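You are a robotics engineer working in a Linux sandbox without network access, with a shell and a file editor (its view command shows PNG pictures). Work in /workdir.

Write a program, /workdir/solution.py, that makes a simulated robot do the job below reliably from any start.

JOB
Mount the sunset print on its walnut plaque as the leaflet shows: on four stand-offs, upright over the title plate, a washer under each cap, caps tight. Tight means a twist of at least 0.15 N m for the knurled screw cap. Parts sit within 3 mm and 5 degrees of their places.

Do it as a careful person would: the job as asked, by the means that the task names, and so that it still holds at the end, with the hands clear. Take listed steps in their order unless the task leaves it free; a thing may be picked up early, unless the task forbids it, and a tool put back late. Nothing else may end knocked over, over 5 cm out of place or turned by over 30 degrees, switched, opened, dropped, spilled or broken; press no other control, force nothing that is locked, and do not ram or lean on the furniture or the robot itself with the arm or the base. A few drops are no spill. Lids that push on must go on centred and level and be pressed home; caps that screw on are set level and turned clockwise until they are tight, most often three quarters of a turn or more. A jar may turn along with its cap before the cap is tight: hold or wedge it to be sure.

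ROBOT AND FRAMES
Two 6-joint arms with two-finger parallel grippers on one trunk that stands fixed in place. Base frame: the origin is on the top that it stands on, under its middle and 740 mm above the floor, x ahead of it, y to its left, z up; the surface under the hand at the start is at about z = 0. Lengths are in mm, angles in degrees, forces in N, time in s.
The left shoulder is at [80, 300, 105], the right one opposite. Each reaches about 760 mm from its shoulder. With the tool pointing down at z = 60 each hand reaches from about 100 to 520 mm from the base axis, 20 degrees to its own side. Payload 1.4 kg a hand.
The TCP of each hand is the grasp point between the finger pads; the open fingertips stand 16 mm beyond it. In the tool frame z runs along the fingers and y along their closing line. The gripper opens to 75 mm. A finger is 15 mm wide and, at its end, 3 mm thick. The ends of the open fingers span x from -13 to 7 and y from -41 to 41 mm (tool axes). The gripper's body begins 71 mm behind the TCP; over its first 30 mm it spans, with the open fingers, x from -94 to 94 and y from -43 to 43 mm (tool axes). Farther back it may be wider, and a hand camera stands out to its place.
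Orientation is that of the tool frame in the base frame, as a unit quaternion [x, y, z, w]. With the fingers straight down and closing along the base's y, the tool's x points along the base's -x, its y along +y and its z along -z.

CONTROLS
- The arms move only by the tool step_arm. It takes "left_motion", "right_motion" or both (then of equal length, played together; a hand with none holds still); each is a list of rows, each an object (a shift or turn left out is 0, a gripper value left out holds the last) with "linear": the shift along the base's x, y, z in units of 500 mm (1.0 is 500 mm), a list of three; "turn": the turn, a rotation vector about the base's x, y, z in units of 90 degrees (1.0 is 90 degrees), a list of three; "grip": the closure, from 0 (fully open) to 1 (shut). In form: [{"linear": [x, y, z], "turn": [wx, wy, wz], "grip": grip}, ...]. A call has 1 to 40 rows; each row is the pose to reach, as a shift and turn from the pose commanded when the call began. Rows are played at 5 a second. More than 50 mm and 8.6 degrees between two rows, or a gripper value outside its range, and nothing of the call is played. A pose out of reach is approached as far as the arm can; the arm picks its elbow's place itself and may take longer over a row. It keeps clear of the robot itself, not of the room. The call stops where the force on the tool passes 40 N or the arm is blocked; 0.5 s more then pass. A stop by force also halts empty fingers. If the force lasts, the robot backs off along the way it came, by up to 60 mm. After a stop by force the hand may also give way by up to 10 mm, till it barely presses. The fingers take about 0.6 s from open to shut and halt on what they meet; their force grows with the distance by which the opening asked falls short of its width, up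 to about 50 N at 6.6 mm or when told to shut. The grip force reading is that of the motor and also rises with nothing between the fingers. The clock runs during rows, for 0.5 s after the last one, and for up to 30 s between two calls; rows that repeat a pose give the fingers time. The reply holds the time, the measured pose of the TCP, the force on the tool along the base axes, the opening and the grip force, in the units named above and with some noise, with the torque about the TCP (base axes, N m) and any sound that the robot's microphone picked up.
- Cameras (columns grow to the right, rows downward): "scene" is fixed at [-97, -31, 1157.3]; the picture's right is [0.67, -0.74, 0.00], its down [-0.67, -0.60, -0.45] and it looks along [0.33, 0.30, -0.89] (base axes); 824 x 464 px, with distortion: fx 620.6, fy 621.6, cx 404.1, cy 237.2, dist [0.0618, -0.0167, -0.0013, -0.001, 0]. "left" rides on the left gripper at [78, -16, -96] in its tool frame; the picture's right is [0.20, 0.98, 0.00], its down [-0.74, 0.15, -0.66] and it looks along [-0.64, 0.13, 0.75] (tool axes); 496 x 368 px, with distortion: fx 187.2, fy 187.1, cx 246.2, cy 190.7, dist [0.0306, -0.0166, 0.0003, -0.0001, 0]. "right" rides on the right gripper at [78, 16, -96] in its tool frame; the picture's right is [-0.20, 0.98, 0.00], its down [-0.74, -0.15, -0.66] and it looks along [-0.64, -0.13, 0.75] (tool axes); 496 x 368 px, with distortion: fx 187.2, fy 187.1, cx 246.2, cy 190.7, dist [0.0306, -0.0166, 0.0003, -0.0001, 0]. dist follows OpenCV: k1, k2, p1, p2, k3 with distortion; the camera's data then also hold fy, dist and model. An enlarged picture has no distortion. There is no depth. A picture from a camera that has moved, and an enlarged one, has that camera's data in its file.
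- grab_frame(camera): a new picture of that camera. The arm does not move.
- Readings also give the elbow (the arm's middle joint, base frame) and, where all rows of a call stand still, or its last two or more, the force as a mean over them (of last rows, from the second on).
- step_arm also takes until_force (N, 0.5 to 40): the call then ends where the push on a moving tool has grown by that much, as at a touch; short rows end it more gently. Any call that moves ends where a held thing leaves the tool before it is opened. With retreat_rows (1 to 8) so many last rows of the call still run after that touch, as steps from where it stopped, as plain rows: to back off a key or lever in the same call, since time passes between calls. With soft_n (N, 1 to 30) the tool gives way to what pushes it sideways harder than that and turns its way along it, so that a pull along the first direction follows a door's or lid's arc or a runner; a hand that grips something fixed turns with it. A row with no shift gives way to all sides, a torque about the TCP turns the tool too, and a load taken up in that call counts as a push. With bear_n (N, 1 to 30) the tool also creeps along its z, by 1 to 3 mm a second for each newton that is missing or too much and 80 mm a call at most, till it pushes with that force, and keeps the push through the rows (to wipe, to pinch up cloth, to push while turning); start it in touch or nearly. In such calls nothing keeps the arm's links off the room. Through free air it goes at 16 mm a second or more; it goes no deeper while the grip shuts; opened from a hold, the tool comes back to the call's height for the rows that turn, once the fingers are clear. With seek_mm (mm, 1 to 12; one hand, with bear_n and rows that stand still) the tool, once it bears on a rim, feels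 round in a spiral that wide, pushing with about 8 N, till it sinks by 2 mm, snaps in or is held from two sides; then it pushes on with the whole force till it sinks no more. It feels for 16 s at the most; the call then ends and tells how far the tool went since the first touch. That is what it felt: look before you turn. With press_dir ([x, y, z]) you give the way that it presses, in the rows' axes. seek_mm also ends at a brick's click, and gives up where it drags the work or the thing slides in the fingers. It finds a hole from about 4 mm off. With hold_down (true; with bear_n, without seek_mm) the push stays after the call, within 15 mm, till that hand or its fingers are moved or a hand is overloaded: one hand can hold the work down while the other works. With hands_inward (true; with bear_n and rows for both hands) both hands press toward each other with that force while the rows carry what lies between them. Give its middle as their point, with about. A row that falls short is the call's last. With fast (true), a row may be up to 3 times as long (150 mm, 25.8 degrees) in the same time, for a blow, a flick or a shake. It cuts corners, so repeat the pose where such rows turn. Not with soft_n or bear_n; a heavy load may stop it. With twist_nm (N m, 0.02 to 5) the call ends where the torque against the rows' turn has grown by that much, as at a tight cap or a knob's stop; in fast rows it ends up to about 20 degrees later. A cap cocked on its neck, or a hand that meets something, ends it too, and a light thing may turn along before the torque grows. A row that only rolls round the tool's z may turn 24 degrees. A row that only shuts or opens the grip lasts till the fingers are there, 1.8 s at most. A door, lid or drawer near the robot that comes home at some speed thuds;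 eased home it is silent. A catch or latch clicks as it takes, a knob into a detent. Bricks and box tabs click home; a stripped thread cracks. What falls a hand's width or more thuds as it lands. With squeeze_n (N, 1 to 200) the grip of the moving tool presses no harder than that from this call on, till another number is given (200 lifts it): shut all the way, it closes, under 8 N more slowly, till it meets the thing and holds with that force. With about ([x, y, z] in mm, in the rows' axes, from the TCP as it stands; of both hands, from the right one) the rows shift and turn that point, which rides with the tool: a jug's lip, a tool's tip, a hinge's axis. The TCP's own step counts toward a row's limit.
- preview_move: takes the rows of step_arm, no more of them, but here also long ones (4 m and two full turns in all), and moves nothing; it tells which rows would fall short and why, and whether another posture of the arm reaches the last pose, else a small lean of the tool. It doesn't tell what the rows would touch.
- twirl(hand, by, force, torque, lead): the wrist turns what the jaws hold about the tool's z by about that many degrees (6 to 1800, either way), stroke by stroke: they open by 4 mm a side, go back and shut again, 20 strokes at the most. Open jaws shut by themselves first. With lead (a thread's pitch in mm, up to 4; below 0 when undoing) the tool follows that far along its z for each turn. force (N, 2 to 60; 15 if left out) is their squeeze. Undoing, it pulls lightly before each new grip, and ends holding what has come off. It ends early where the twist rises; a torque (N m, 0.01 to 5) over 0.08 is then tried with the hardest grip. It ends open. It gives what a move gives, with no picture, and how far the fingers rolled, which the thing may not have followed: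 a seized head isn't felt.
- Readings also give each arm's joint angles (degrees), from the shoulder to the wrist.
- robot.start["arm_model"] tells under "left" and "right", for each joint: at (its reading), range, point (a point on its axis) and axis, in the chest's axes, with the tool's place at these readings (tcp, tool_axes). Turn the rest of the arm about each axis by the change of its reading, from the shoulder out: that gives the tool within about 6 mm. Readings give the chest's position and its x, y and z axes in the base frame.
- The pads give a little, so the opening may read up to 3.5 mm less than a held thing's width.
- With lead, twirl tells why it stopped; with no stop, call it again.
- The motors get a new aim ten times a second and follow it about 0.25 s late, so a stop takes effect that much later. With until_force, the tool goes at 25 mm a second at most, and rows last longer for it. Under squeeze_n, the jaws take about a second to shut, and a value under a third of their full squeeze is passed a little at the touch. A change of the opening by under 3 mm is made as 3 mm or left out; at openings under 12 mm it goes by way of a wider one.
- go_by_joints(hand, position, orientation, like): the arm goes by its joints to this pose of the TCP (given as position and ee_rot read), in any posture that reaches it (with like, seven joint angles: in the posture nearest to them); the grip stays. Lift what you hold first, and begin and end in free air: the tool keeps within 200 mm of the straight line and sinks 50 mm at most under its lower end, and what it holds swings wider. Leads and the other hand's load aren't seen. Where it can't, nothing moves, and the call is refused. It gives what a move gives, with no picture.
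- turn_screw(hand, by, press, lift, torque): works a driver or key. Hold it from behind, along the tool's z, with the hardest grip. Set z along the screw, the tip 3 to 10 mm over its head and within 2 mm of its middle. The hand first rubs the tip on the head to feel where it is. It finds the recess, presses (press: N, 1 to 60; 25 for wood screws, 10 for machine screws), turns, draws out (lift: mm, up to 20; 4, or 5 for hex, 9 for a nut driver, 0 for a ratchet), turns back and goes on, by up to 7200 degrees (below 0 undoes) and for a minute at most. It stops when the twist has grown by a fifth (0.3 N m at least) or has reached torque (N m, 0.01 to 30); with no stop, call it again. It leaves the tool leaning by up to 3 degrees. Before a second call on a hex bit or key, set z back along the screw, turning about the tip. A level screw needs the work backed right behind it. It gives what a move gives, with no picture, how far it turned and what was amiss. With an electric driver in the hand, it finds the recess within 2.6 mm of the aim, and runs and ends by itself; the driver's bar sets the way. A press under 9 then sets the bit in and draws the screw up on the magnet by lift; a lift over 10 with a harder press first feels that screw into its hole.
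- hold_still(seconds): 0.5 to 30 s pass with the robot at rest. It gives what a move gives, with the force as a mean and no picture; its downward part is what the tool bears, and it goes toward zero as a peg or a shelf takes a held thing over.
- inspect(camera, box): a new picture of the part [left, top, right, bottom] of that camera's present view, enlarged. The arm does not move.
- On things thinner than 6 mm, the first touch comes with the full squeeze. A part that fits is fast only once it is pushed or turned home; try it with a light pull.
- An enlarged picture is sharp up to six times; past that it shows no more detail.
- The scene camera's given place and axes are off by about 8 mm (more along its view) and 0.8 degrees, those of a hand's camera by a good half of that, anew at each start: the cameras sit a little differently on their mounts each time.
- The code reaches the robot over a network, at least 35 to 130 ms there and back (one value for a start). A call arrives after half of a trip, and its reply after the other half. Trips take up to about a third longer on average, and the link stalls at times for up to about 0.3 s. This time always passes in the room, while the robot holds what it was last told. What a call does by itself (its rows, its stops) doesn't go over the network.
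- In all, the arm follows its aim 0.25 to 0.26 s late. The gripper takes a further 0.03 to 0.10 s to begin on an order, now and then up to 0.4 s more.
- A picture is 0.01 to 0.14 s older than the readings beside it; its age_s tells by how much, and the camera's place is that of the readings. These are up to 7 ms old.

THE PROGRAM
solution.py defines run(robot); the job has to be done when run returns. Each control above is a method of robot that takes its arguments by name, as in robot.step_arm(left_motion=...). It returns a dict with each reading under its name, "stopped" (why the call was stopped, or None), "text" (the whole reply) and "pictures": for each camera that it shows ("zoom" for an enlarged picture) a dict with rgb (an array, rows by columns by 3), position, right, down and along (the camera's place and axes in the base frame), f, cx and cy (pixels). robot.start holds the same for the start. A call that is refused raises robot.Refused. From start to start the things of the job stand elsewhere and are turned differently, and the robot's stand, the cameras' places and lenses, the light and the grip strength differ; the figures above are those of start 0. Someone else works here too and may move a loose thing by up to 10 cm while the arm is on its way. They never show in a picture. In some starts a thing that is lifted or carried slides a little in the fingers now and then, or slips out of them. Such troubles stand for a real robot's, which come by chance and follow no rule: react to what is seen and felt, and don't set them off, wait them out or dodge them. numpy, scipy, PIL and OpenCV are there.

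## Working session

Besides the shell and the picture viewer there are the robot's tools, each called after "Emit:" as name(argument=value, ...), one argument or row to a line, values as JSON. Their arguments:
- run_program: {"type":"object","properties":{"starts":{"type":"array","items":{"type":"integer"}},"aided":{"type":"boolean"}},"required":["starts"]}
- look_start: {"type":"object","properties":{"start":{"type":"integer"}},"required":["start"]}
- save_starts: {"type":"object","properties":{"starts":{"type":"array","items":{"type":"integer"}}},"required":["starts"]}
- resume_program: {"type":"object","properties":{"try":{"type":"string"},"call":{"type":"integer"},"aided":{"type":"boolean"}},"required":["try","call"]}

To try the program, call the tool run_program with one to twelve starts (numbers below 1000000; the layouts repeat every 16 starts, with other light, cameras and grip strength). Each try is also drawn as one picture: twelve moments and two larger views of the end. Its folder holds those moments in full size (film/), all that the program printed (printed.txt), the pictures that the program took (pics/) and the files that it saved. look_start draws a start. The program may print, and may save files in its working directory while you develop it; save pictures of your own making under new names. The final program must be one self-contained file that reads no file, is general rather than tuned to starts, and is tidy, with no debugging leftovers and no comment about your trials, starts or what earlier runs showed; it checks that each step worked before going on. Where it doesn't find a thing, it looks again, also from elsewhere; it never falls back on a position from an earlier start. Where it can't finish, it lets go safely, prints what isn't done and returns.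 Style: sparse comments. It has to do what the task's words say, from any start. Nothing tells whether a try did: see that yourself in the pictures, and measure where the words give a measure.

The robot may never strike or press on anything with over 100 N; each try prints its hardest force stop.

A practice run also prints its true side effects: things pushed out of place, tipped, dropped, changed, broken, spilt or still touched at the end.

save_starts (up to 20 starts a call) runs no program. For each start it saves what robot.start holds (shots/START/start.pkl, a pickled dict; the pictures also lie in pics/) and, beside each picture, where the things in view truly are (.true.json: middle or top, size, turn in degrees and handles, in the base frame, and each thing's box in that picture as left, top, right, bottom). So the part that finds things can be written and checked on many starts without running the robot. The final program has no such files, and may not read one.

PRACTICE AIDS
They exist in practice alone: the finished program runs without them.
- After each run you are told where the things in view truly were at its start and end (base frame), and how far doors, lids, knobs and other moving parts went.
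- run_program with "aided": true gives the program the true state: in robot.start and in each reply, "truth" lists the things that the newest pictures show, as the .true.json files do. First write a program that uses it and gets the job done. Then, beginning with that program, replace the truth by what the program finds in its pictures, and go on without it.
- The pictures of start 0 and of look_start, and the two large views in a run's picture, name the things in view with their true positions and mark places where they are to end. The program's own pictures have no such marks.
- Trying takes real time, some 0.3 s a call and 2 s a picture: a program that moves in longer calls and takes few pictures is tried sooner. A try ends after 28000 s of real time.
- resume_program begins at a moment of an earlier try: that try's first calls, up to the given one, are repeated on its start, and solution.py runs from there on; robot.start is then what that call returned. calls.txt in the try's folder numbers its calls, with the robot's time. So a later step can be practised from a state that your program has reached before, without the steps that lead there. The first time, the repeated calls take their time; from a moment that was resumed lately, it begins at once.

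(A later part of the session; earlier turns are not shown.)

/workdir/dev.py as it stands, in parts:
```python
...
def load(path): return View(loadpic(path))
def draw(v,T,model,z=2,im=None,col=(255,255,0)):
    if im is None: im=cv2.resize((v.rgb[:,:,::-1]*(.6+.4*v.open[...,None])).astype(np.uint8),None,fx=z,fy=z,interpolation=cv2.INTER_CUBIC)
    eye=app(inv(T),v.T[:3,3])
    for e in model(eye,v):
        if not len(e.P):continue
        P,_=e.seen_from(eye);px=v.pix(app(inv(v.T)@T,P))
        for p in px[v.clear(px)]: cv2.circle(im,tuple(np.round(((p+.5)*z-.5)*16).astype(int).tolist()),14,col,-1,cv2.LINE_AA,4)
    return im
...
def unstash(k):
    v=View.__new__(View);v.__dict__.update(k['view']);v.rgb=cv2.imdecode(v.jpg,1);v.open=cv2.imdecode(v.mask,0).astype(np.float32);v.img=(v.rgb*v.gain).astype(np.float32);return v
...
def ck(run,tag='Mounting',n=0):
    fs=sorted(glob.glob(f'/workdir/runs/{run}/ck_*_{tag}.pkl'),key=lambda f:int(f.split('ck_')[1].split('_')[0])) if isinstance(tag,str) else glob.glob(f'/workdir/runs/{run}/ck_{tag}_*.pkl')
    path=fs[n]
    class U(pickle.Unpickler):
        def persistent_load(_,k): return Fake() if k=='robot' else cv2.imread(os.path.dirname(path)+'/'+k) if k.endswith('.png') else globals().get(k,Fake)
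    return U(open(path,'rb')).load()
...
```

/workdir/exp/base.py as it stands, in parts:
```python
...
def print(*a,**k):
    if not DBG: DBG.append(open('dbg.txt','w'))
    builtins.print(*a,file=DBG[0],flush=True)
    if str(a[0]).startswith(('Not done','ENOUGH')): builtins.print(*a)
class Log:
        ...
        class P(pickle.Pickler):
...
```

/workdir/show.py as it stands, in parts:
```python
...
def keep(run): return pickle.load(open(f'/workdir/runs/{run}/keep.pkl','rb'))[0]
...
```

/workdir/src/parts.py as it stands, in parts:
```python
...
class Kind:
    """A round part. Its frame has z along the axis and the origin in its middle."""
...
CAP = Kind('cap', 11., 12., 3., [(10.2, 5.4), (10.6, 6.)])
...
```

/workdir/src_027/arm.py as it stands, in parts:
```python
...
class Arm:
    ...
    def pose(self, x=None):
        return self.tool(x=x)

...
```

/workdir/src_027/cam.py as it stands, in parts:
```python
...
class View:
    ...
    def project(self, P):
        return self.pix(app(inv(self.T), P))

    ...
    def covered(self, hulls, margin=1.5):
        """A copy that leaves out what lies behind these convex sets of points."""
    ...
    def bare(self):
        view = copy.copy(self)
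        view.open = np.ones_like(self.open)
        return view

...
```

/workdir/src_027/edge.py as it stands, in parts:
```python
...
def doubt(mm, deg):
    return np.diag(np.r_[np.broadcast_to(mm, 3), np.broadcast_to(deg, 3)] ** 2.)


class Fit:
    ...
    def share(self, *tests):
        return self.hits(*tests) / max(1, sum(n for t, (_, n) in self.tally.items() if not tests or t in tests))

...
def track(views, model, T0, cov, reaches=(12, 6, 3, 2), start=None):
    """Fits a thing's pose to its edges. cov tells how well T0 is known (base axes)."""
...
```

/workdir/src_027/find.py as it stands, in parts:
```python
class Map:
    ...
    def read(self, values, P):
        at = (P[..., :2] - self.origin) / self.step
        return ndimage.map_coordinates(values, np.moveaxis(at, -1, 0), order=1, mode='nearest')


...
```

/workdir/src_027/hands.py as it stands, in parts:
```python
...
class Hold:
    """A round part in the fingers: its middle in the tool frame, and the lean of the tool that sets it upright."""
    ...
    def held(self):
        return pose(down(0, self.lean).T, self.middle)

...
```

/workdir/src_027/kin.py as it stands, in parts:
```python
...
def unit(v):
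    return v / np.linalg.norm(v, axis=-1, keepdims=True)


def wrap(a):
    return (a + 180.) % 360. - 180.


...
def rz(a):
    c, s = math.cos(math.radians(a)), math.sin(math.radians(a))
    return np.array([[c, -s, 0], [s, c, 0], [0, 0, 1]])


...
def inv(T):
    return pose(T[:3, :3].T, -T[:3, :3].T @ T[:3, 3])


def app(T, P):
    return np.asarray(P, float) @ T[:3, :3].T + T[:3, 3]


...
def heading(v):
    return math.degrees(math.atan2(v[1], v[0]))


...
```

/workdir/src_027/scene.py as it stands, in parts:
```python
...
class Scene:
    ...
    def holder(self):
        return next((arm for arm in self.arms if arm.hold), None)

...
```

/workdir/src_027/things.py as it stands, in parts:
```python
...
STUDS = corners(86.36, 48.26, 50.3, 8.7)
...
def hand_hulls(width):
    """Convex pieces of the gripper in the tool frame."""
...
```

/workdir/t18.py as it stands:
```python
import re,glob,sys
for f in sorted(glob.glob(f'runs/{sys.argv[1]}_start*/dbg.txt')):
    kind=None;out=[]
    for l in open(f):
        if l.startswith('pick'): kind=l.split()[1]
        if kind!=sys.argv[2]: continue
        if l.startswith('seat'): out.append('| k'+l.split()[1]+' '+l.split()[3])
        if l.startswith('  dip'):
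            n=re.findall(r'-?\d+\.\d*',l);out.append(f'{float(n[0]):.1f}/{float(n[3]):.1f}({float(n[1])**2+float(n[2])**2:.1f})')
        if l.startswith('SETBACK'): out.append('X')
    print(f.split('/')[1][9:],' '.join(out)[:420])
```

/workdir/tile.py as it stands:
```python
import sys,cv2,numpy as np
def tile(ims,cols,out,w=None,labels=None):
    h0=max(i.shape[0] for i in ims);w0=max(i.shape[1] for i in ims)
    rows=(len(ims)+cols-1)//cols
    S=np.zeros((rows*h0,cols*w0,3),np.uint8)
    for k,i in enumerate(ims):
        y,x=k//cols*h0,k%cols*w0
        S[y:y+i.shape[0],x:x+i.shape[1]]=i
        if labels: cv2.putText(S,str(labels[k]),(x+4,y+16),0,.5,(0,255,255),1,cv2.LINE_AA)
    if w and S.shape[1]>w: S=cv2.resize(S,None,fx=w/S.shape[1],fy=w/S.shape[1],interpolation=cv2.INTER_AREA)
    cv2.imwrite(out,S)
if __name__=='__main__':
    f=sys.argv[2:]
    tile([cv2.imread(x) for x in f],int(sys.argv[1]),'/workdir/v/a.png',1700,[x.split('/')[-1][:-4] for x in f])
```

```bash
cd /workdir; cat > t22.py <<'E'
# bias of the held part's place relative to the stud, from logged truth
exec(open('/workdir/dev.py').read())
NAME={'cap':'knurled screw cap','washer':'nylon washer','barrel':'stand-off barrel'}
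rows=[]
for d in sorted(sum((glob.glob(f'runs/{r}_start*') for r in sys.argv[1].split(',')),[])):
    try: L=pickle.load(open(d+'/log.pkl','rb'));K=pickle.load(open(d+'/keep.pkl','rb'))[0]
    except Exception: continue
    for k in K:
        if k['tag']!='sight' or k['call']>=len(L): continue
        tr=L[k['call']]['out'].get('truth')
        if not tr: continue
        T=k['view']['T']@inv(k['lens']);P=T@k['H'];stud=app(k['plaque'],STUDS[k['k']])
        pl=[t for t in tr if t['name']=='walnut plaque']
        if not pl: continue
        pl=pl[0];TP=pose(rz(pl['yaw']),(*pl['centre'][:2],0))
        if abs(wrap(pl['yaw']-heading(k['plaque'][:3,0])))>20: continue
        ts=app(TP,STUDS[k['k']]);off=ts-stud
        on=[np.array(t['centre'][:2]) for t in tr if t['name'] in NAME.values() and t['name']!=NAME[k['kind']] and math.dist(t['centre'][:2],ts[:2])<4]
        ts[:2]=np.mean(on+[ts[:2]],0)
        c=[t for t in tr if t['name']==NAME[k['kind']] and math.dist(t['centre'],P[:3,3]+off)<9]
        if not c: continue
        e=(P[:3,3]-stud)-(np.array(c[0]['centre'])-ts)
        yaw=heading(k['view']['T'][:3,3]-stud)
        e=e@rz(yaw)
        los=unit(k['view']['T'][:3,3]-stud)@rz(yaw)
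        tilt=math.degrees(math.acos(abs(P[2,2])))
        rows.append((d[5:],k['kind'],k['call'],*e,(P[:3,3]-stud)[2],tilt,c[0]['tilt'],los[0]))
pickle.dump(rows,open('bias.pkl','wb'))
for run in sys.argv[1].split(','):
  for kind in NAME:
    R=[r for r in rows if r[1]==kind and r[0].startswith(run)]
    if not R: continue
    A=np.array([r[3:] for r in R]);h={'cap':6,'washer':1.5,'barrel':9.5}[kind]
    print(run,kind,len(R))
    for lo,hi in((12,40),(2.5,12),(-9,2.5)):
        m=(A[:,3]-h>lo)&(A[:,3]-h<=hi);print('   ',lo,hi,m.sum(),'mean',A[m,:3].mean(0),'sd',A[m,:3].std(0),'tilt est/true',A[m,4:6].mean(0))
    if kind=='cap':
        for s in sorted({r[0] for r in R}):
            B=np.array([r[3:] for r in R if r[0]==s]);print('      ',s,len(B),B[:,:3].mean(0),B[:,:3].std(0),B[:,4:6].mean(0))
E
python3 t22.py 026,027; python3 t18.py 026 cap | cut -c1-200
```

```text
026 cap 277
    12 40 47 mean [-1.09 -0.16 -1.66] sd [0.85 0.61 1.48] tilt est/true [ 1.71 31.53]
    2.5 12 105 mean [-1.06 -0.02 -1.63] sd [0.75 0.51 1.37] tilt est/true [ 1.02 42.5 ]
    -9 2.5 125 mean [-1.1  -0.16 -1.74] sd [0.7  0.52 0.99] tilt est/true [ 1.93 67.7 ]
       026_start64 20 [-1.31 -0.24 -1.13] [0.77 0.68 0.99] [1.6  1.95]
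       026_start65 13 [-1.17  0.09 -0.86] [0.37 0.58 0.64] [2.14 1.  ]
       026_start67 7 [-0.67 -0.45 -0.28] [0.45 0.29 0.64] [1.72 1.43]
       026_start68 100 [-1.13 -0.18 -1.71] [0.61 0.5  0.57] [  1.1  140.07]
       026_start69 22 [-1.14 -0.17 -1.31] [0.77 0.44 0.95] [1.38 1.64]
       026_start72 20 [-1.07 -0.05 -1.57] [0.74 0.47 0.96] [1.88 1.35]
       026_start73 14 [-0.05 -0.13 -1.39] [0.96 0.57 1.76] [2.36 4.93]
       026_start74 16 [-1.   -0.01 -1.46] [0.5  0.48 0.72] [1.69 1.38]
       026_start75 31 [-1.09 -0.25 -1.94] [0.89 0.41 1.14] [2.15 3.52]
       026_start78 13 [-1.2   0.36 -1.45] [0.47 0.56 0.64] [1.59 2.23]
       026_start79 21 [-1.33  0.27 -3.67] [0.85 0.45 2.25] [1.52 2.19]
026 washer 218
    12 40 51 mean [-0.06 -0.33 -0.67] sd [0.78 0.7  1.01] tilt est/true [0.61 0.88]
    2.5 12 75 mean [-0.24 -0.47 -0.91] sd [0.87 0.77 1.2 ] tilt est/true [0.45 1.23]
    -9 2.5 91 mean [-0.66 -0.96 -1.34] sd [1.15 1.13 1.4 ] tilt est/true [1.71 2.41]
026 barrel 167
    12 40 48 mean [ 0.43 -0.22 -0.  ] sd [0.82 0.71 0.66] tilt est/true [0.6 8. ]
    2.5 12 63 mean [ 0.34 -0.24 -0.3 ] sd [0.76 0.68 0.7 ] tilt est/true [0.43 3.29]
    -9 2.5 56 mean [ 0.35 -0.3  -0.2 ] sd [0.64 0.69 0.62] tilt est/true [ 2.05 11.5 ]
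027 cap 372
    12 40 58 mean [ 0.48 -0.02  0.18] sd [1.19 0.65 1.38] tilt est/true [2.99 1.72]
    2.5 12 170 mean [ 1.51 -0.02  1.01] sd [1.39 0.58 1.16] tilt est/true [0.96 3.38]
    -9 2.5 144 mean [ 1.35 -0.15  0.57] sd [1.4  0.55 1.43] tilt est/true [2.27 1.72]
       027_start80 74 [ 2.76 -0.17  1.42] [1.65 0.72 0.9 ] [1.72 2.09]
       027_start81 21 [ 0.53 -0.25  0.58] [0.46 0.54 0.8 ] [1.68 1.86]
       027_start82 31 [ 0.95 -0.09 -0.32] [0.61 0.39 1.51] [1.71 3.13]
       027_start83 17 [ 0.7  -0.48  0.12] [0.46 0.61 0.58] [1.32 1.71]
       027_start84 23 [0.77 0.09 0.64] [1.03 0.6  1.26] [1.75 2.87]
       027_start85 37 [1.3  0.03 1.24] [0.88 0.37 0.84] [1.92 2.7 ]
       027_start86 26 [0.33 0.06 0.79] [0.83 0.47 0.8 ] [3.11 3.23]
       027_start87 22 [ 0.8  -0.12  0.62] [0.64 0.48 0.66] [1.58 2.27]
       027_start91 19 [ 0.82 -0.1   0.26] [0.75 0.3  1.38] [1.99 2.95]
       027_start92 13 [ 0.75 -0.01  0.44] [0.53 0.3  0.81] [2.   1.92]
       027_start93 60 [1.41 0.03 0.86] [1.64 0.69 1.62] [1.5  2.45]
       027_start94 29 [ 0.69  0.02 -0.1 ] [0.96 0.5  1.96] [1.56 2.55]
027 washer 173
    12 40 48 mean [-0.03 -0.06 -0.77] sd [0.65 0.57 0.91] tilt est/true [0.49 0.69]
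    2.5 12 66 mean [ 0.05 -0.11 -0.67] sd [0.65 0.52 0.82] tilt est/true [0.51 0.79]
    -9 2.5 58 mean [ 0.16 -0.16 -0.55] sd [0.64 0.55 0.87] tilt est/true [2.12 2.21]
027 barrel 169
    12 40 48 mean [ 0.46 -0.11 -0.06] sd [0.58 0.74 0.62] tilt est/true [0.7  4.27]
    2.5 12 68 mean [ 0.41 -0.14 -0.08] sd [0.62 0.76 0.5 ] tilt est/true [0.52 3.19]
    -9 2.5 53 mean [ 0.43 -0.09 -0.16] sd [0.62 0.61 0.54] tilt est/true [2.11 5.3 ]
64 | k1 1.3 3.6/2.7(0.5) | k0 1.2 3.9/4.2(0.4) | k2 -0.1 4.2/4.7(1.6) | k3 -0.7 2.0/2.0(0.3) 2.1/1.4(1.3) 1.6/1.2(0.8) 1.4/1.3(0.8) 5.0/4.6(1.4)
65 | k1 0.5 4.3/3.6(0.9) | k0 -0.6 5.2/4.6(0.3) | k2 -1.3 4.3/4.5(0.2) | k3 -0.6 3.7/3.9(0.4)
67 X | k0 -0.8 3.4/2.6(0.4) X X X | k1 -0.7 4.1/4.1(1.3) X X X X X X X
68 | k2 -1.1 1.6/1.1(0.2) 1.2/1.1(0.1) 4.8/4.7(1.0) | k1 -1.5 2.2/1.2(1.4) 1.4/1.2(1.9) 5.4/4.4(1.3) | k0 -1.3 2.4/1.3(0.2) 1.5/1.4(0.3) 5.7/4.7(1.1) X | k3 -4.3 1.2/0.9(0.3) 0.9/0.9(0.1) 1.3/1.1(0.2)
69 | k3 2.5 1.1/0.9(0.4) 0.8/0.8(0.4) 4.7/4.9(2.3) | k0 -0.6 4.9/4.2(0.1) | k1 -0.1 4.3/5.1(0.8) | k2 0.1 1.6/1.4(0.5) 1.4/1.4(0.2) 4.2/3.8(2.1)
70 
72 | k1 -1.3 3.6/3.1(0.3) | k2 -0.7 5.5/5.3(1.1) | k0 -1.1 2.9/1.7(0.7) 2.2/1.8(0.5) 5.7/5.2(1.0) | k3 -2.5 2.3/1.9(0.2) 5.1/4.9(0.9)
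73 | k3 -1.0 4.6/3.7(0.1) | k2 -1.0 2.0/4.4(3.6) | k0 -1.5 3.8/2.9(0.4) X X X | k1 11.5 4.3/4.0(0.4)
74 | k1 0.0 3.8/3.6(0.5) | k0 -0.8 1.9/1.7(0.1) 1.9/1.8(0.1) 5.2/4.2(0.3) | k2 -1.0 4.8/5.2(1.2) | k3 -1.7 5.1/4.8(0.3)
75 | k3 0.9 4.0/3.7(0.1) | k0 -12.4 5.4/5.2(0.0) | k2 -1.7 2.5/1.9(0.6) 2.1/2.7(0.3) X X | k2 -1.2 2.8/2.3(1.2) X | k1 -23.8 3.9/3.5(1.0) | k2 9.0 1.6/1.5(0.7) 2.0/1.8(1.6) 2.3/1.5(0.1) 1.8/1.5(0.0) 2
78 | k1 -0.5 4.0/4.2(1.2) | k3 -0.9 2.1/1.9(0.1) 2.1/2.0(0.1) 5.0/5.5(3.7) | k2 -0.8 4.9/4.8(0.7) X X X X X X X X X X X
79 | k1 0.4 2.5/3.0(0.8) X | k2 -0.5 2.8/2.8(0.3) | k3 -12.8 2.9/2.7(1.1) | k0 -18.4 -2.8/-2.9(0.0) -0.5/-0.6(0.7) -5.4/-5.6(0.3) 0.5/0.5(0.8) X | k0 -20.8 3.8/4.0(0.6)
```

```bash
cd /workdir; cat src/edge.py; cat src/things.py
```

```text
class Edges:
    """Points on a thing's edges. The outside lies toward D x (line of sight); r rounds the edge."""

    def __init__(self, P, D, test, r=0., sigma=.3):
        self.P, self.test, self.r, self.sigma = np.asarray(P, float), test, r, sigma
        self.D = np.broadcast_to(D, self.P.shape)

    def only(self, keep):
        return Edges(self.P[keep], self.D[keep], self.test, self.r, self.sigma)

    def seen_from(self, eye):
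        N = unit(np.cross(self.D, eye - self.P))
        return self.P + self.r * N, N


def line(a, b, test, step=4., trim=0., **k):
    a, b = vec(*a), vec(*b)
    d = np.linalg.norm(b - a)
    s = np.linspace(trim, d - trim, max(2, int(d / step)))
    return Edges(a + s[:, None] * (b - a) / d, (b - a) / d, test, **k)


def circle(n):
    a = np.arange(n) * 2 * np.pi / n
    return np.c_[np.cos(a), np.sin(a), 0 * a]


def ring(c, radius, test, n=32, **k):
    return Edges(vec(*c) + radius * circle(n), np.cross(UP, circle(n)), test, **k)


def corners(half_x, half_y, z, y=0.):
    return vec((-half_x, y - half_y, z), (half_x, y - half_y, z), (half_x, y + half_y, z), (-half_x, y + half_y, z))


def sides(c):
    return zip(c, np.roll(c, -1, 0))


def merged(edges):
    groups = {}
    for e in edges:
        groups.setdefault((e.test, e.r, e.sigma), []).append(e)
    return [Edges(np.concatenate([e.P for e in g]), np.concatenate([e.D for e in g]), *key)
            for key, g in groups.items()]


def probe(view, T, e, reach):
    """Looks across each edge point for the real edge. Gives model points, found pixels, normals, quality."""
    M = inv(view.T) @ T
    P, N = e.seen_from(inv(M)[:3, 3])
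    px = view.pix(app(M, P))
    ok = view.clear(px, 4)
    if not ok.any():
        return None
    P, N, px = P[ok], N[ok], px[ok]
    t = unit(view.pix(app(M, P + .1 * e.D[ok])) - px + 1e-9)
    n = np.c_[t[:, 1], -t[:, 0]]
    n *= np.sign(((view.pix(app(M, P + .1 * N)) - px) * n).sum(1))[:, None]
    g, k = 4, int(2 * reach) + 1
    s = np.arange(-k - g - 1, k + g + 2) * .5
    at = px[:, None] + s[None, :, None] * n[:, None]
    prof = sum(sample(view.img, at + j * t[:, None]) for j in (-1, 0, 1)) / 3
    a, b = prof[:, :-2 * g], prof[:, 2 * g:]
    way = unit(b - a + 1e-3)
    steep = ((prof[:, g + 1:-g + 1] - prof[:, g - 1:-g - 1]) * way).sum(-1)
    good = e.test(a, b) * view.clear(at[:, g:-g])
    score = good * np.sqrt(np.maximum(steep, 0) + 1) * (1 - .3 * (s[g:-g] / s[-g]) ** 2)
    best, rows = score[:, 1:-1].argmax(1) + 1, np.arange(len(P))
    near = (best + g)[:, None] + np.arange(-g, g + 1)
    level = (prof[rows[:, None], near] * way[rows, best][:, None]).sum(-1)
    rise = np.maximum(np.diff(level, axis=1), 0) ** 2 + 1e-6
    off = (rise * (s[near][:, 1:] - .25)).sum(1) / rise.sum(1)
    return P, px + off[:, None] * n, n, good[rows, best] * soft(steep[rows, best], 1., 5.)


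def gap(A, B):
    """Shift (mm) and turn (degrees) that take pose B to pose A."""
    return np.r_[A[:3, 3] - B[:3, 3], logr(A[:3, :3] @ B[:3, :3].T)]


def moved(T, d):
    return pose(rotv(d[3:]) @ T[:3, :3], T[:3, 3] + d[:3])


def doubt(mm, deg):
    return np.diag(np.r_[np.broadcast_to(mm, 3), np.broadcast_to(deg, 3)] ** 2.)


class Fit:
    """T and cov count the prior in; info and pull are what the picture alone tells about gap(pose, T)."""

    def __init__(self, T, cov, info=np.zeros((6, 6)), pull=np.zeros(6), tally=None):
        self.T, self.cov, self.info, self.pull, self.tally = T, cov, info, pull, tally or {}

    def hits(self, *tests):
        return sum(n for t, (n, _) in self.tally.items() if not tests or t in tests)

    def share(self, *tests):
        return self.hits(*tests) / max(1, sum(n for t, (_, n) in self.tally.items() if not tests or t in tests))

    def spread(self, p):
        """Standard deviation (mm) of where a point of the model lies."""
        J = np.c_[np.eye(3), np.cross(np.eye(3), self.T[:3, :3] @ p).T * np.pi / 180]
        return math.sqrt(np.trace(J @ self.cov @ J.T))


def track(views, model, T0, cov, reaches=(12, 6, 3, 2), start=None):
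    """Fits a thing's pose to its edges. cov tells how well T0 is known (base axes)."""
    T, prior = T0 if start is None else start, np.linalg.inv(cov)
    for reach in reaches:
        found = [(v, e, *hit) for v in views for e in merged(model(app(inv(T), v.T[:3, 3]), v))
                 if len(e.P) and (hit := probe(v, T, e, reach))]
        if not found:
            return Fit(T0, cov)
        for scale in np.geomspace(max(reach / 2, 1.), max(reach / 6, .5), 5):
            H, g, tally = np.zeros((6, 6)), np.zeros(6), {}
            for v, e, P, px, n, good in found:
                lever = P @ T[:3, :3].T
                C = app(inv(v.T), lever + T[:3, 3])
                at = v.pix(C)
                res = ((px - at) * n).sum(1)
                J = np.stack([((v.pix(C + .01 * d) - at) * n).sum(1) * 100 for d in v.T[:3, :3]], 1)
                J = np.c_[J, np.cross(lever, J) * np.pi / 180]
                w = good / (1 + (res / (scale * e.sigma / .3)) ** 2) ** 2 / (2 * e.sigma) ** 2
                H += J.T @ (J * w[:, None])
                g += J.T @ (res * w)
                hit = (good > .3) & (np.abs(res) < 4 * e.sigma)
                tally[e.test] = np.add(tally.get(e.test, 0), (hit.sum(), len(hit)))
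            d = np.linalg.solve(H + prior, g + prior @ gap(T0, T))
            T = moved(T, d)
    return Fit(T, np.linalg.inv(H + prior), H, g - H @ d, tally)


def warmth(c):
    return (c[..., 0] - c[..., 1]) / (c[..., 0] + c[..., 1] + 8.)


def light(c):
    return np.log(c.mean(-1) + 10.)


def tint(c):
    """Redness, blueness and brightness of a colour, each against the table's."""
    r, g, b = np.moveaxis(np.log((c + 4.) / (TABLE + 4.).astype(np.float32)), -1, 0)
    return r - g, b - g, g


def is_table(c):
    red, blue, lit = tint(c)
    return soft(red, .12, .06) * soft(red, -.25, -.15) * soft(blue, .2, .12) * soft(blue, -.22, -.12) * soft(lit, .55, .4)


def is_walnut(c):
    red, blue, lit = tint(c)
    return soft(red, .24, .3) * soft(red, .62, .54) * soft(blue, -.19, -.11) * soft(blue, .25, .16) * soft(lit, .25, .05)


def is_pine(c):
    red, blue, lit = tint(c)
    return soft(red, .2, .3) * soft(red, .62, .54) * soft(blue, -.06, -.14) * soft(lit, -.35, -.15)


def is_hills(c):
    red, blue, _ = tint(c)
    return soft(red, .25, .35) * soft(blue, .17, .28)


def is_sky(c):
    red, blue, lit = tint(c)
    return np.maximum(soft(np.maximum(red, lit - .15), .15, .25) * soft(blue, -.04, -.13) * soft(lit, -.1, .1), .7 * soft(lit, .45, .6))


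def is_steel(c):
    red, blue, lit = tint(c)
    return soft(red, .05, .11) * soft(red, .4, .32) * soft(blue, -.13, -.06) * soft(blue, .45, .35) * soft(lit, -.55, -.3)


def is_black(c):
    red, blue, lit = tint(c)
    return soft(lit, -.2, -.45) * soft(red, .42, .34) * soft(blue, -.1, 0.) * soft(red, .06, .12)


def differ(a, b):
    return soft(np.linalg.norm(np.log((a + 10.) / (b + 10.)), axis=-1), .06, .25)


def walnut_edge(a, b):
    return soft(warmth(a) - warmth(b), .05, .15) * soft(warmth(b), .03, -.02) * soft(warmth(a), .03, .1)


def foot_edge(a, b):
    return soft(warmth(a) - warmth(b), .04, .12) * soft(warmth(b), .06, .01) * soft(warmth(a), .03, .1)


def title_edge(a, b):
    yellow = tint(b)[1] - tint(a)[1]
    return (soft(light(a) - light(b), .15, .45) * soft(warmth(b), .03, .1)
            * soft(np.maximum(yellow / 2, (light(a) - light(b)) / 4 - .05), .05, .2))


def stud_edge(a, b):
    return soft(warmth(b) - warmth(a), .02, .1) * soft(warmth(b), .05, .1) * soft(light(a) - light(b), -.3, .2)


def proud_edge(a, b):
    return differ(a, b) * soft(np.linalg.norm(np.subtract(tint(a)[:2], np.reshape((.2, .12), (2, 1, 1))), axis=0), .35, .2)


def pine_edge(a, b):
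    return soft(warmth(a) - warmth(b), .04, .12) * soft(warmth(b), .05, 0.) * soft(light(a) - light(b), -.2, .1)


def print_edge(a, b):
    inner = np.maximum(is_hills(a), is_sky(a))
    return inner * differ(a, b) * soft(inner - np.maximum(is_hills(b), is_sky(b)), .1, .5)


def bore_edge(a, b):
    return differ(a, b) * np.maximum(is_hills(b), is_sky(b))


def finger_edge(a, b):
    return soft(light(b) - light(a), .1, .35) * soft(a.max(-1), 105, 80) * soft(np.abs(tint(a)[0] - .2), .2, .12)


PLAQUE, BOARD, PRINT = vec(121.92, 91.44, 20.), vec(105., 85., 8.), vec(101.6, 63.5, 41.)
STUDS = corners(86.36, 48.26, 50.3, 8.7)
HOLES = corners(86.36, 48.26, 0.)
REST, SEAT, NUDGE = vec(60., 40., 40.), vec(0., 8.7, 40.), vec(.3, .3, .1)


def slab(eye, size, top_test, r=0.):
    out = []
    for (a, b), (c, d) in zip(sides(corners(*(size - r))), sides(corners(*size[:2], 0.))):
        facing = unit(np.cross(b - a, UP)) @ unit(eye - (a + b) / 2)
        if facing < .15:
            out.append(line(a, b, top_test, 4, 3, r=r, sigma=.3 if facing < 0 else 1.2))
        else:
            out.append(line(c, d, foot_edge, 8, 6, sigma=.8))
    return out


def stud_edges(eye, top, low, test):
    foot, toward = vec(*top[:2], low), circle(16) @ unit((eye - top) * [1, 1, 0])
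    out = [line(foot, top, test, 1.5, 2., r=2.9), line(top, foot, test, 1.5, 2., r=2.9),
           ring(top, 2.1, test, 16).only(toward < -.7)]
    return out + [ring(foot, 2.9, test, 16).only(toward > .3)] * int(low == PLAQUE[2])


def plaque_model(eye, view, stack, mounted):
    """stack: the height up to which each stud is hidden. The print has too much play on the studs to count."""
    out = slab(eye, PLAQUE, walnut_edge, 3.) + [line(a, b, title_edge, 3, 2) for a, b in sides(corners(40., 9., 20.3, -74.7))]
    if mounted:
        out = [e.only(~within(e.P + (eye - e.P) * (SEAT[2] - e.P[:, 2:]) / (eye[2] - e.P[:, 2:]) - SEAT, PRINT, 3)) for e in out]
    for top, z in zip(STUDS, stack):
        if z < 45:
            out += stud_edges(eye, top, z, proud_edge if mounted else stud_edge)
        for kind, middle in ((WASHER, 41.5), (CAP, 49.)):
            if z == middle + kind.height / 2:
                middle = vec(*top[:2], middle)
                out += [Edges(e.P + middle, e.D, e.test, e.r, .6) for e in kind.model(eye - middle, view) if e.test is not flank_edge]
    return out


def board_model(eye, view):
    return slab(eye, BOARD, pine_edge)


def print_model(eye, view):
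    rim = [line(a, b, print_edge, 4, 3) for a, b in sides(corners(*PRINT[:2], 0.))]
    return rim + [ring(c, 4., bore_edge, 12, sigma=.5) for c in HOLES
                  if view and view.f[0] * (eye - c)[2] > .9 * (eye - c) @ (eye - c)]


def finger_model(eye, view):
    """The outline of both fingers in the tool frame."""
    out, half = [], view.width / 2
    for s in (-1, 1):
        outer = [(7 - .06 * z, s * (half + t), z) for z, t in ((11, 2.65), (-15, 6.3), (-21, 8.6), (-40, 15.8))]
        runs = [(a, b, vec(0, s, 0), 1.5) for a, b in zip(outer, outer[1:])]
        runs.append(((4.6, s * (half + .9), 16), (4.6, s * (half + 1.7), 16), UP, .25))
        if half > 30:
            far = [(x, s * (half + .45), z) for x, z in ((-14.6, 8), (-26, -8), (-35.6, -24))]
            runs += [(a, b, vec(0, -s, 0), 1.5) for a, b in zip(far, far[1:])]
            runs.append(((-4, s * (half + .45), 16.4), (1, s * (half + .45), 16.4), vec(0, -s, 0), 1.))
        for a, b, outward, step in runs:
            if np.cross(np.subtract(b, a), eye - a) @ outward < 0:
                a, b = b, a
            out.append(line(a, b, finger_edge, step, sigma=.4))
    return out


def hand_hulls(width):
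    """Convex pieces of the gripper in the tool frame."""
    out = [np.r_[corners(49., 46., -64.), corners(49., 46., -100.)] - (45., 0, 0)]
    for s in (-1, 1):
        cuts = [[(x, s * (width / 2 + y), z) for x in span for y in (0, t)]
                for z, span, t in ((16.5, (-7, 6), 2.7), (-15, (-31, 8), 6.5), (-66, (-66, 13), 27))]
        out += [vec(*cuts[0], *cuts[1]), vec(*cuts[1], *cuts[2])]
    return out
```

```bash
cd /workdir; cat src/parts.py; sed -n 1,150p src/arm.py
```

```text
def face_edge(a, b):
    return soft(np.linalg.norm(np.log((a + 10.) / (b + 10.)), axis=-1), .08, .25) * soft(is_table(a), .9, .5)


def hole_edge(a, b):
    return differ(a, b) * soft(light(b) - light(a), .05, .3)


def flank_edge(a, b):
    return soft(np.linalg.norm(np.log((a + 10.) / (b + 10.)), axis=-1), .03, .14)


def black_edge(a, b):
    bluer = soft(tint(b)[1] - tint(a)[1], .04, .15) * is_hills(b)
    return np.maximum(soft(light(b) - light(a), .04, .25), bluer) * soft(a.max(-1), 125, 100)


class Kind:
    """A round part. Its frame has z along the axis and the origin in its middle."""

    def __init__(self, name, radius, height, hole, rims=None):
        self.name, self.radius, self.height, self.hole = name, radius, height, hole
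        self.rims = rims or [(radius, height / 2)] * 2

    def model(self, eye, view, mirror=False):
        """mirror: its faces are upright, and so take the colour of what it lies on."""
        out, half = [], self.height / 2
        rim, dark = circle(48), self is WASHER
        toward = rim @ eye - self.radius > 0
        for end, (radius, z) in zip((1, -1), self.rims):
            closed, shown = self is CAP and end > 0, end * eye[2] > half
            e = Edges(radius * rim + (0, 0, end * z), end * np.cross(UP, rim) * (1 if shown else -1),
                      black_edge if dark else face_edge if shown and not mirror else flank_edge, 0., .5)
            if not shown:
                e.D = -e.D * np.sign((np.cross(e.D, eye - e.P) @ UP) * -end)[:, None]
            out.append(e if shown and not dark else e.only(~toward if shown else toward))
            if shown and not closed and end * eye[2] > .3 * np.linalg.norm(eye):
                out.append(Edges(self.hole * circle(20) + (0, 0, end * half), end * np.cross(UP, circle(20)),
                                 flank_edge if dark or mirror else hole_edge, 0., .5))
        if np.hypot(*eye[:2]) > 2 * self.radius and not dark:
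            low, high = vec(0, 0, 1.5 - half), vec(0, 0, half - (3. if self is CAP else 1.5))
            out += [line(a, b, flank_edge, 1.5, r=self.radius, sigma=.5) for a, b in ((low, high), (high, low))]
        return out

    def hull(self, grow=0.):
        return np.concatenate([(self.radius + grow) * circle(12) + (0, 0, s * (self.height / 2 + grow)) for s in (-1, 1)])

    def level(self, axis):
        """How high the middle lies over its support."""
        return abs(axis[2]) * self.height / 2 + self.radius * math.sqrt(max(0., 1 - axis[2] ** 2))


BARREL, WASHER = Kind('barrel', 10.5, 19., 3.5), Kind('washer', 10.5, 3., 3.25)
CAP = Kind('cap', 11., 12., 3., [(10.2, 5.4), (10.6, 6.)])


def along(axis, p):
    """A pose at p with its z along this axis."""
    turn = np.cross(UP, axis)
    angle = math.degrees(math.atan2(np.linalg.norm(turn), axis[2]))
    return pose(rotv(angle * unit(turn + (1e-9, 0, 0))), p)


def misfit(view, kind, T):
    """How much speaks against a steel part lying like this: wood within its outline, knurls on its face, a hole in a closed end."""
    def colours(P):
        px = view.project(app(T, P))
        return sample(view.img, px[None])[0], view.clear(px)

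    c, seen = colours(np.concatenate([7 * circle(12) + (0, 0, z * kind.height) for z in (-.4, 0, .4)]))
    out = .3 * soft(np.maximum(is_pine(c), is_walnut(c)) @ seen / max(1, seen.sum()), .6, .9)
    way = unit(app(inv(T), view.T[:3, 3]))
    face = np.concatenate([r * circle(16) for r in (1.5, 5., 6.5, 8.)]) + UP * math.copysign(kind.height / 2, way[2])
    (c, seen), *beside = (colours(face + d) for d in ((0, 0, 0), (.8, 0, 0), (0, .8, 0)))
    if abs(way[2]) > .25 and seen.mean() > .9:
        out += .25 * soft(sum(np.abs(light(b) - light(c))[16:].mean() for b, _ in beside), .05, .12)
        hole = light(c[16:32]).mean() - light(c[:16]).mean()
        out += .3 * soft(hole, .08, .2) * (kind is CAP and way[2] > 0)
    return out


def examine(view, px, rest, kinds):
    """Tries the ways in which a part could lie at this pixel, and gives the best fit. rest tells how high it would lie."""
    def lying(kind, axis, px, end, deg, reaches):
        face = axis * end * kind.height / 2
        T = along(axis, view.on_plane(px, rest(kind, axis) + face[2]) - face)
        zoom = view.f[0] / np.linalg.norm(T[:3, 3] - view.T[:3, 3])
        model = functools.partial(kind.model, mirror=abs(axis[2]) < .3)
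        fit = track([view], model, T, doubt((4., 4., 1.), deg), [r * zoom for r in reaches] + [4, 2.5])
        share = (fit.share() + fit.share(black_edge)) / 2 if kind is WASHER else fit.share() - misfit(view, kind, fit.T)
        fit.kind, fit.worth = kind, share * soft(fit.hits(), 15, 45) - .03 * (axis[2] < .98) - .05 * (abs(axis[2]) < .3)
        return fit

    def attempt(kind, tilt, bearing, deg, end=1):
        fit = lying(kind, rz(bearing) @ ry(tilt) @ UP, px, end, deg, (3.5, 1.6))
        axis, middle = fit.T[:3, 2:].T
        if 0 < tilt < 90 and fit.worth > .45:
            fit = lying(kind, axis, view.project(middle), 0, 4., (1.2,))
        return fit

    fits = [attempt(kind, 0, 0, 1.5) for kind in kinds]
    if max(f.worth for f in fits) < .85:
        toward = heading(view.T[:3, 3] - view.on_plane(px, rest(kinds[0], UP)))
        for kind in kinds:
            fits += [attempt(kind, 28, toward + b, 8.) for b in range(0, 360, 60)]
            if kind is WASHER:
                fits += [attempt(kind, 52, b, 10., 0) for b in range(0, 360, 30)]
            else:
                fits += [attempt(kind, 90, b, (1.5, 1.5, 15.), 0) for b in range(0, 360 if kind is CAP else 180, 23)]
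                fits += [attempt(kind, 90, toward + b, (1.5, 1.5, 15.)) for b in range(-50, 51, 25)]
            if kind is CAP:
                fits += [attempt(kind, 32, toward + b, 8., 0) for b in range(120, 241, 30)] + [attempt(kind, 180, 0, 1.5, -1)]
    return max(fits, key=lambda f: f.worth)


def band(values, step, inner, outer):
    """Means over a ring round every cell."""
    n = int(outer / step) + 1
    r = step * np.hypot(*np.mgrid[-n:n + 1, -n:n + 1])
    kernel = (soft(r, outer + step / 2, outer - step / 2) * soft(r, inner - step / 2, inner + step / 2)).astype(np.float32)
    return cv2.filter2D(values.astype(np.float32), -1, kernel / kernel.sum())


def discs(view, z=17., middle=None, span=360.):
    """Round tops of a part's size in a picture: kind, pixel and score of each."""
    step = 1.5
    x, y = view.T[:2, 3] if middle is None else middle[:2]
    grid = Map(step, (x - span, x + span), (y - span, y + span))
    c, weight = grid.seen(view, z)
    shown = weight > .03
    whole = (band(shown, step, -9, 9.) > .97) & (band(shown, step, 13., 19.) > .6)
    steel, black, lit = is_steel(c), is_black(c), light(c)

    def around(values):
        return band(values * shown, step, 13.5, 19.) / np.maximum(band(shown, step, 13.5, 19.), .1)

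    hole = band(lit, step, 5., 8.5) - band(lit, step, -9, 2.2)
    ground = np.maximum.reduce([is_table(c), is_pine(c), is_walnut(c), is_hills(c)])
    scores = (band(steel, step, 4.5, 9.) - around(steel)) * soft(around(ground), .3, .7), \
        (band(black, step, 4.5, 9.) - around(black)) * soft(around(ground), .2, .6)
    out = []
    for dark, score in enumerate(scores):
        score = cv2.GaussianBlur(score, (0, 0), .8) * whole
        for i, j in zip(*np.nonzero((score > .35) & (score == ndimage.maximum_filter(score, 15)))):
            near = hole[max(i - 2, 0):i + 3, max(j - 2, 0):j + 3].max()
            kind = WASHER if dark else BARREL if near > .25 else CAP
            out.append((kind, view.project(vec(*grid.xy[i, j], z)), score[i, j], weight[i, j], near))
    return out


def rounds(view, top, span):
    """Pixels where a close picture shows a round outline of a part's size, the clearest first."""
    grid = Map(1, (top[0] - span, top[0] + span), (top[1] - span, top[1] + span))
    c, weight = grid.seen(view, top[2])
    c, score = np.log(c + 10.), 0.
    for d in circle(24):
        (a, seen), (b, _) = ((np.roll(c, shift, (0, 1)), np.roll(weight, shift, (0, 1)))
                             for shift in (np.round(-r * d[:2]).astype(int) for r in (8.3, 12.2)))
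        score = score + soft(np.linalg.norm(a - b, axis=-1), .05, .22) * (seen > 0) / 24
    score = cv2.GaussianBlur(score * (weight > 0), (0, 0), .8)[12:-12, 12:-12]
    peaks = np.argwhere((score > .45) & (score == ndimage.maximum_filter(score, 11)))
    return [view.project(vec(*grid.xy[i + 12, j + 12], top[2])) for i, j in sorted(peaks, key=lambda at: -score[tuple(at)])]


VERBOSE = False  #D
class Setback(Exception):
    """A step went wrong in a way that another try may mend."""


class Stopped(Setback):
    """The robot ended a move early."""


class Blind(Setback):
    """No hand's camera can be taken to where it would see a thing."""


def stride(A, B):
    """The size of a step between two poses in mm, a turn counted like the shift that takes as long."""
    d = gap(A, B)
    return max(np.linalg.norm(d[:3]), 5.6 * np.linalg.norm(d[3:]))


def fewest_turns(J, off):
    """Joint turns that undo an error, by the joints whose jerks disturb least."""
    J, off, best = np.r_[J, np.diag([.25] * 5 + [.08])], np.r_[off, np.zeros(6)], []
    for used in map(np.array, list(itertools.product((0, 1), repeat=6))[1:]):
        turns = -np.linalg.lstsq(J * used, off, rcond=None)[0] * used
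        jerks = np.log1p((.15 * np.linalg.norm(J, axis=0)) ** 2) @ used
        best.append((jerks + 2.5 * np.sum((off + J @ turns) ** 2), np.clip(turns, -4, 4)))
    return min(best, key=lambda b: b[0])[1]


class Arm:
    """One arm. Joint angles are as read; poses are true ones, as far as the belief knows the arm's errors."""
    SOFT, FRICTION = vec(.7, .7, .7, 3., 3., 3.), vec(.45, .2, .2, .55, .55, .75)
    LOCAL = np.r_[[1.2] * 3, [.3] * 3]

    def __init__(self, robot, side, belief):
        self.robot, self.side, self.belief = robot, side, belief
        self.chain = Chain(side, robot.start['arm_model'][side], robot.start['chest position'][2])
        self.trim, self.kick, self.gain, self.hold = np.zeros((2, 6)), np.zeros((2, 6)), np.ones(3), None
        # base shift, joint offsets, camera shift and turn, backlash, what remains near the present posture
        self.at = belief.add(np.r_[np.zeros(15), [.1] * 6, np.zeros(6)],
                             np.r_[[25.] * 3, 1., 1., 1., 4., 3., 3., [6.] * 3, [.5] * 3, [.05] * 6, self.LOCAL])
        self.aim = self.q = self.angles(robot.start)
        self.note(robot.start)
        home = self.chain.fk(self.q)
        self.mount = inv(home) @ View(robot.start['pictures'][side]).T
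        belief.learn(lambda x: gap(self.tool(x=x), home)[:3], self.at, doubt(4., 0.)[:3, :3])
        self.wide = self.make_view(robot.start['pictures'][side])

    def angles(self, reply):
        """The joint angles, refined by the position, which is read more finely."""
        q = self.chain.angles(reply[self.side + '_joint angles'])
        p = self.chain.fk(q)[:3, 3]
        J = np.stack([(self.chain.fk(q + d * 1e-3)[:3, 3] - p) * 1e3 for d in np.eye(6)], 1)
        return q + np.linalg.solve(J.T @ J + 9 * np.eye(6), J.T @ (reply[self.side + '_position'] - p))

    def note(self, reply):
        q = self.angles(reply)
        self.belief.fade(self.at[21:], .985 * self.near(q), self.LOCAL)
        self.q, self.joints = q, list(reply[self.side + '_joint angles'])
        self.width, self.squeeze = reply[self.side + '_width'], reply[self.side + '_grip_force']
        self.force, self.torque = vec(*reply[self.side + '_wrist_force']), vec(*reply[self.side + '_ft_torque'])
        low, high = self.lags(q)
        self.slack = np.clip(1.3 * (2 * (self.aim - q) - low - high) / (high - low), -1, 1)

    def near(self, q):
        return math.exp(-(np.abs(q - self.q).max() / 50) ** 2)

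    def lags(self, q):
        """By how much the joints trail their aims on their ways down and up, from weight and friction."""
        F = np.array(self.chain.frames(q))
        axes = F[range(6), :3, (2, 1, 1, 1, 2, 0)]

        def torque(p, weight, joints=6):
            return weight / 1000 * np.cross(axes, p - F[:6, :3, 3])[:, 2] * (np.arange(6) < joints)

        own = torque(F[2, :3, 3], 8.8, 2) + torque(F[3, :3, 3], 7.4, 3) + torque(app(F[6], (-30., 0., -105.)), 9.8)
        load = torque(app(F[6], self.hold.held()[:3, 3]), self.hold.weight) if self.hold else 0.
        friction = self.FRICTION + .25 * self.SOFT * np.abs(own + load)
        return self.SOFT * (load + .06 * own) + np.outer((-1, 1), friction) + self.trim

    def tool(self, q=None, slack=0., x=None, local=1.):
        e = (self.belief.x if x is None else x)[self.at]
        if q is None:
            q, slack = self.q, self.slack
        return moved(shifted(self.chain.fk(q + e[3:9] - e[15:21] * slack), e[:3]), local * e[21:])

    def pose(self, x=None):
        return self.tool(x=x)

    def lens(self, x=None):
        """The camera's pose in the tool frame."""
        return moved(self.mount, (self.belief.x if x is None else x)[self.at][9:15])

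    def solve(self, T):
        e = self.belief.x[self.at]
        q = self.chain.ik(shifted(moved(T, -e[21:]), -e[:3]))
        return None if q is None else q - e[3:9]

    def make_view(self, pic):
        view = View(pic, self.gain)
        view.source, view.q, view.slack, view.width = self, self.q, self.slack, self.width
        self.gain = view.gain
        self.place(view)
        return view.covered(self.hulls() + self.load())

    def hulls(self):
        return [app(self.tool(), hull) for hull in hand_hulls(self.width)]

    def load(self):
        return [app(self.tool(), self.hold.points())] if self.hold else []

    def camera(self, view, x=None):
        return self.tool(view.q, view.slack, x, self.near(view.q)) @ self.lens(x)

    def shake(self, view):
        """How far (mm, degrees) the camera may have been from there."""
        return self.LOCAL * math.sqrt(1.02 - self.near(view.q) ** 2)

    def place(self, view):
        view.T = self.camera(view)

    def find_fingers(self, views):
        """Learns from the fingers' outline where the camera sits on the hand."""
        bare = [v.bare() for v in views]
        for v in bare:
            v.T = self.mount
        along = self.mount[:3, 2]
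        fit = max((track(bare, finger_model, np.eye(4), doubt(6., .3), (14, 8, 4, 2, 2), pose(p=d * along))
                   for d in (-7, 0, 7)), key=Fit.hits)
        tip = vec(3., 0., 12.)
        seen = app(inv(self.mount) @ fit.T, tip)
        if fit.share() > .55 and fit.spread(tip) < 1.5:
            self.belief.learn(lambda x: app(self.lens(x), seen) - tip, self.at, np.eye(3) * .7 ** 2)

    def call(self, name, **args):
        reply = getattr(self.robot, name)(**args)
        self.note(reply)
        return reply

    def play(self, aims, grip=None, **options):
        """Plays joint aims as rows."""
        fk, rows, last = self.chain.fk, [], self.aim
        for aim in aims:
            aim = np.clip(aim, self.chain.lo + .1, self.chain.hi - .1)
            n = int(stride(fk(aim), fk(last)) / (138 if options.get('fast') else 46)) + 1
            rows += [last + (aim - last) * (i + 1) / n for i in range(n)]
            last = aim
        for i in range(0, len(rows), 40):
```

```bash
cd /workdir; cat > t23.py <<'E'
# dataset of held parts with truth: held.pkl
exec(open('/workdir/dev.py').read())
NAME={'cap':'knurled screw cap','washer':'nylon washer','barrel':'stand-off barrel'}
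rows=[]
for d in sorted(sum((glob.glob(f'runs/{r}_start*') for r in sys.argv[1].split(',')),[])):
    try: L=pickle.load(open(d+'/log.pkl','rb'));K=pickle.load(open(d+'/keep.pkl','rb'))[0]
    except Exception: continue
    cks=sorted(int(f.split('ck_')[1].split('_')[0]) for f in glob.glob(d+'/ck_*.pkl'));last=None
    for k in K:
        if k['tag']!='sight' or k['call']>=len(L) or k['kind']!='cap': continue
        c0=max(c for c in cks if c<k['call'])
        if last!=c0:
            S=ck(d[5:],c0)[0];arm=S.holder();last=c0;n=0
        n+=1
        if arm is None or arm.hold.snags>0 or n>6: continue
        tr=L[k['call']]['out'].get('truth')
        if not tr: continue
        T=k['view']['T']@inv(k['lens']);P=T@k['H'];stud=app(k['plaque'],STUDS[k['k']])
        pl=[t for t in tr if t['name']=='walnut plaque']
        if not pl: continue
        pl=pl[0];TP=pose(rz(pl['yaw']),(*pl['centre'][:2],0))
        if abs(wrap(pl['yaw']-heading(k['plaque'][:3,0])))>20: continue
        ts=app(TP,STUDS[k['k']]);off=ts-stud
        on=[np.array(t['centre'][:2]) for t in tr if t['name'] in NAME.values() and t['name']!=NAME[k['kind']] and math.dist(t['centre'][:2],ts[:2])<4]
        ts[:2]=np.mean(on+[ts[:2]],0)
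        c=[t for t in tr if t['name']==NAME[k['kind']] and math.dist(t['centre'],P[:3,3]+off)<9]
        if not c or c[0]['tilt']>60: continue
        true=app(inv(T),stud+np.array(c[0]['centre'])-ts)
        rows.append(dict(run=d[5:],seat=c0,n=n,k=k,tool=T,true=true,tilt=c[0]['tilt'],taken=arm.hold.taken,held=arm.hold.held(),height=(P[:3,3]-stud)[2]-6))
pickle.dump(rows,open('held.pkl','wb'));print(len(rows))
E
python3 t23.py 026,027
cat > t24.py <<'E'
exec(open('/workdir/dev.py').read())
R=pickle.load(open('held.pkl','rb'))
R=[r for r in R if r['n']<=3 and r['height']>2]
print(len(R))
E=np.array([r['taken'][:3,3]-r['true'] for r in R]);print('taken',E.mean(0),E.std(0),np.percentile(np.abs(E-E.mean(0)),90,axis=0))
V=[]
for r in R:
    v=unstash(r['k']).bare();v.T=r['k']['lens'];V.append(v.covered(hand_hulls(v.width),.2))
for rims,rad in (([(10.2,5.4),(10.6,6.)],11),([(10.2,5.4),(10.8,6.)],11),([(10.2,5.4),(11,6.)],11),([(10.4,5.4),(10.8,6.)],11),([(10.,6),(10.8,6.)],11),([(10.4,5.4),(11,6.)],11)):
    C=Kind('cap',rad,12.,3.,rims);CAP=C;out=[]
    for r,v in zip(R,V):
        f=track([v],C.model,r['held'],doubt((6.,2.,3.),(.5,9.,.5)),(40,14,7,3,2))
        f1=track([v],C.model,r['taken'],doubt((2.5,1.,1.),(.5,.7,.5)),(14,14,7,3,2),r['held'])
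        out.append([*(f.T[:3,3]-r['true']),f.share(),Hold(C,f.T).lean-Hold(C,r['taken']).lean,*(f1.T[:3,3]-r['true']),f1.share(),Hold(C,f1.T).lean-Hold(C,r['taken']).lean])
    A=np.array(out);print(rims,'\n  ',np.median(A,0),'\n  ',1.48*np.median(np.abs(A-np.median(A,0)),0),'\n  ',A.std(0))
E
python3 t24.py
```

```text
400
233
taken [-0.09 -0.41  0.45] [1.15 0.63 1.63] [1.79 1.01 2.42]
[(10.2, 5.4), (10.6, 6.0)] 
   [ 0.66 -0.09 -0.59  0.94  4.83  0.19  0.02  0.15  0.86  0.36] 
   [0.87 0.63 1.2  0.04 1.41 0.83 0.69 1.19 0.12 0.45] 
   [1.66 0.66 1.96 0.07 6.35 1.04 0.65 1.3  0.11 0.54]
[(10.2, 5.4), (10.8, 6.0)] 
   [-0.06  0.    0.27  0.96  4.13 -0.33  0.09  0.65  0.88  0.39] 
   [0.82 0.65 1.1  0.03 1.43 0.8  0.68 1.12 0.11 0.6 ] 
   [1.33 0.68 1.7  0.07 5.73 0.93 0.65 1.24 0.11 0.7 ]
[(10.2, 5.4), (11, 6.0)] 
   [-0.72  0.08  0.99  0.96  3.47 -0.81  0.15  1.17  0.89  0.57] 
   [0.8  0.66 1.1  0.03 1.41 0.91 0.68 1.25 0.1  0.85] 
   [1.45 0.7  1.81 0.08 5.93 0.94 0.65 1.28 0.1  0.8 ]
[(10.4, 5.4), (10.8, 6.0)] 
   [-0.38  0.08  0.86  0.94  5.29 -0.56  0.13  1.18  0.88  0.5 ] 
   [0.9  0.65 1.19 0.03 1.34 0.84 0.68 1.21 0.12 0.45] 
   [1.47 0.69 1.87 0.06 6.1  0.92 0.68 1.28 0.12 0.49]
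[(10.0, 6), (10.8, 6.0)] 
   [-0.68  0.08  1.32  0.96  1.9  -0.7   0.12  1.32  0.95  1.01] 
   [0.85 0.63 1.05 0.03 1.49 0.91 0.67 1.28 0.05 0.9 ] 
   [1.26 0.68 1.58 0.07 5.5  0.95 0.63 1.2  0.1  0.86]
[(10.4, 5.4), (11, 6.0)] 
   [-1.11  0.18  1.62  0.94  4.61 -0.99  0.18  1.65  0.85  0.46] 
   [0.84 0.66 1.19 0.05 1.36 0.85 0.67 1.3  0.14 0.43] 
   [1.36 0.72 1.77 0.07 5.95 1.03 0.69 1.5  0.12 0.56]
```

```bash
cd /workdir; cat > t25.py <<'E'
exec(open('/workdir/dev.py').read())
R=pickle.load(open('held.pkl','rb'))
R=[r for r in R if r['n']<=3 and r['height']>2]
ims=[]
for r in R[::40]:
    v=unstash(r['k']).bare();v.T=r['k']['lens']
    C=Kind('cap',11,12.,3.,[(10.,6),(10.6,6.)]);CAP=C
    f=track([v.covered(hand_hulls(v.width),.2)],C.model,r['held'],doubt((6.,2.,3.),(.5,9.,.5)),(40,14,7,3,2))
    im=draw(v,f.T,C.model,4);c=(v.project(f.T[:3,3])*4).astype(int)
    im=np.pad(im,((300,300),(300,300),(0,0)));c+=300
    ims.append(np.clip(im[c[1]-300:c[1]+300,c[0]-300:c[0]+300]*1.5,0,255).astype(np.uint8))
tile(ims,3,'v/a.png',1800)
E
python3 t25.py
```

```text
(no output)
```

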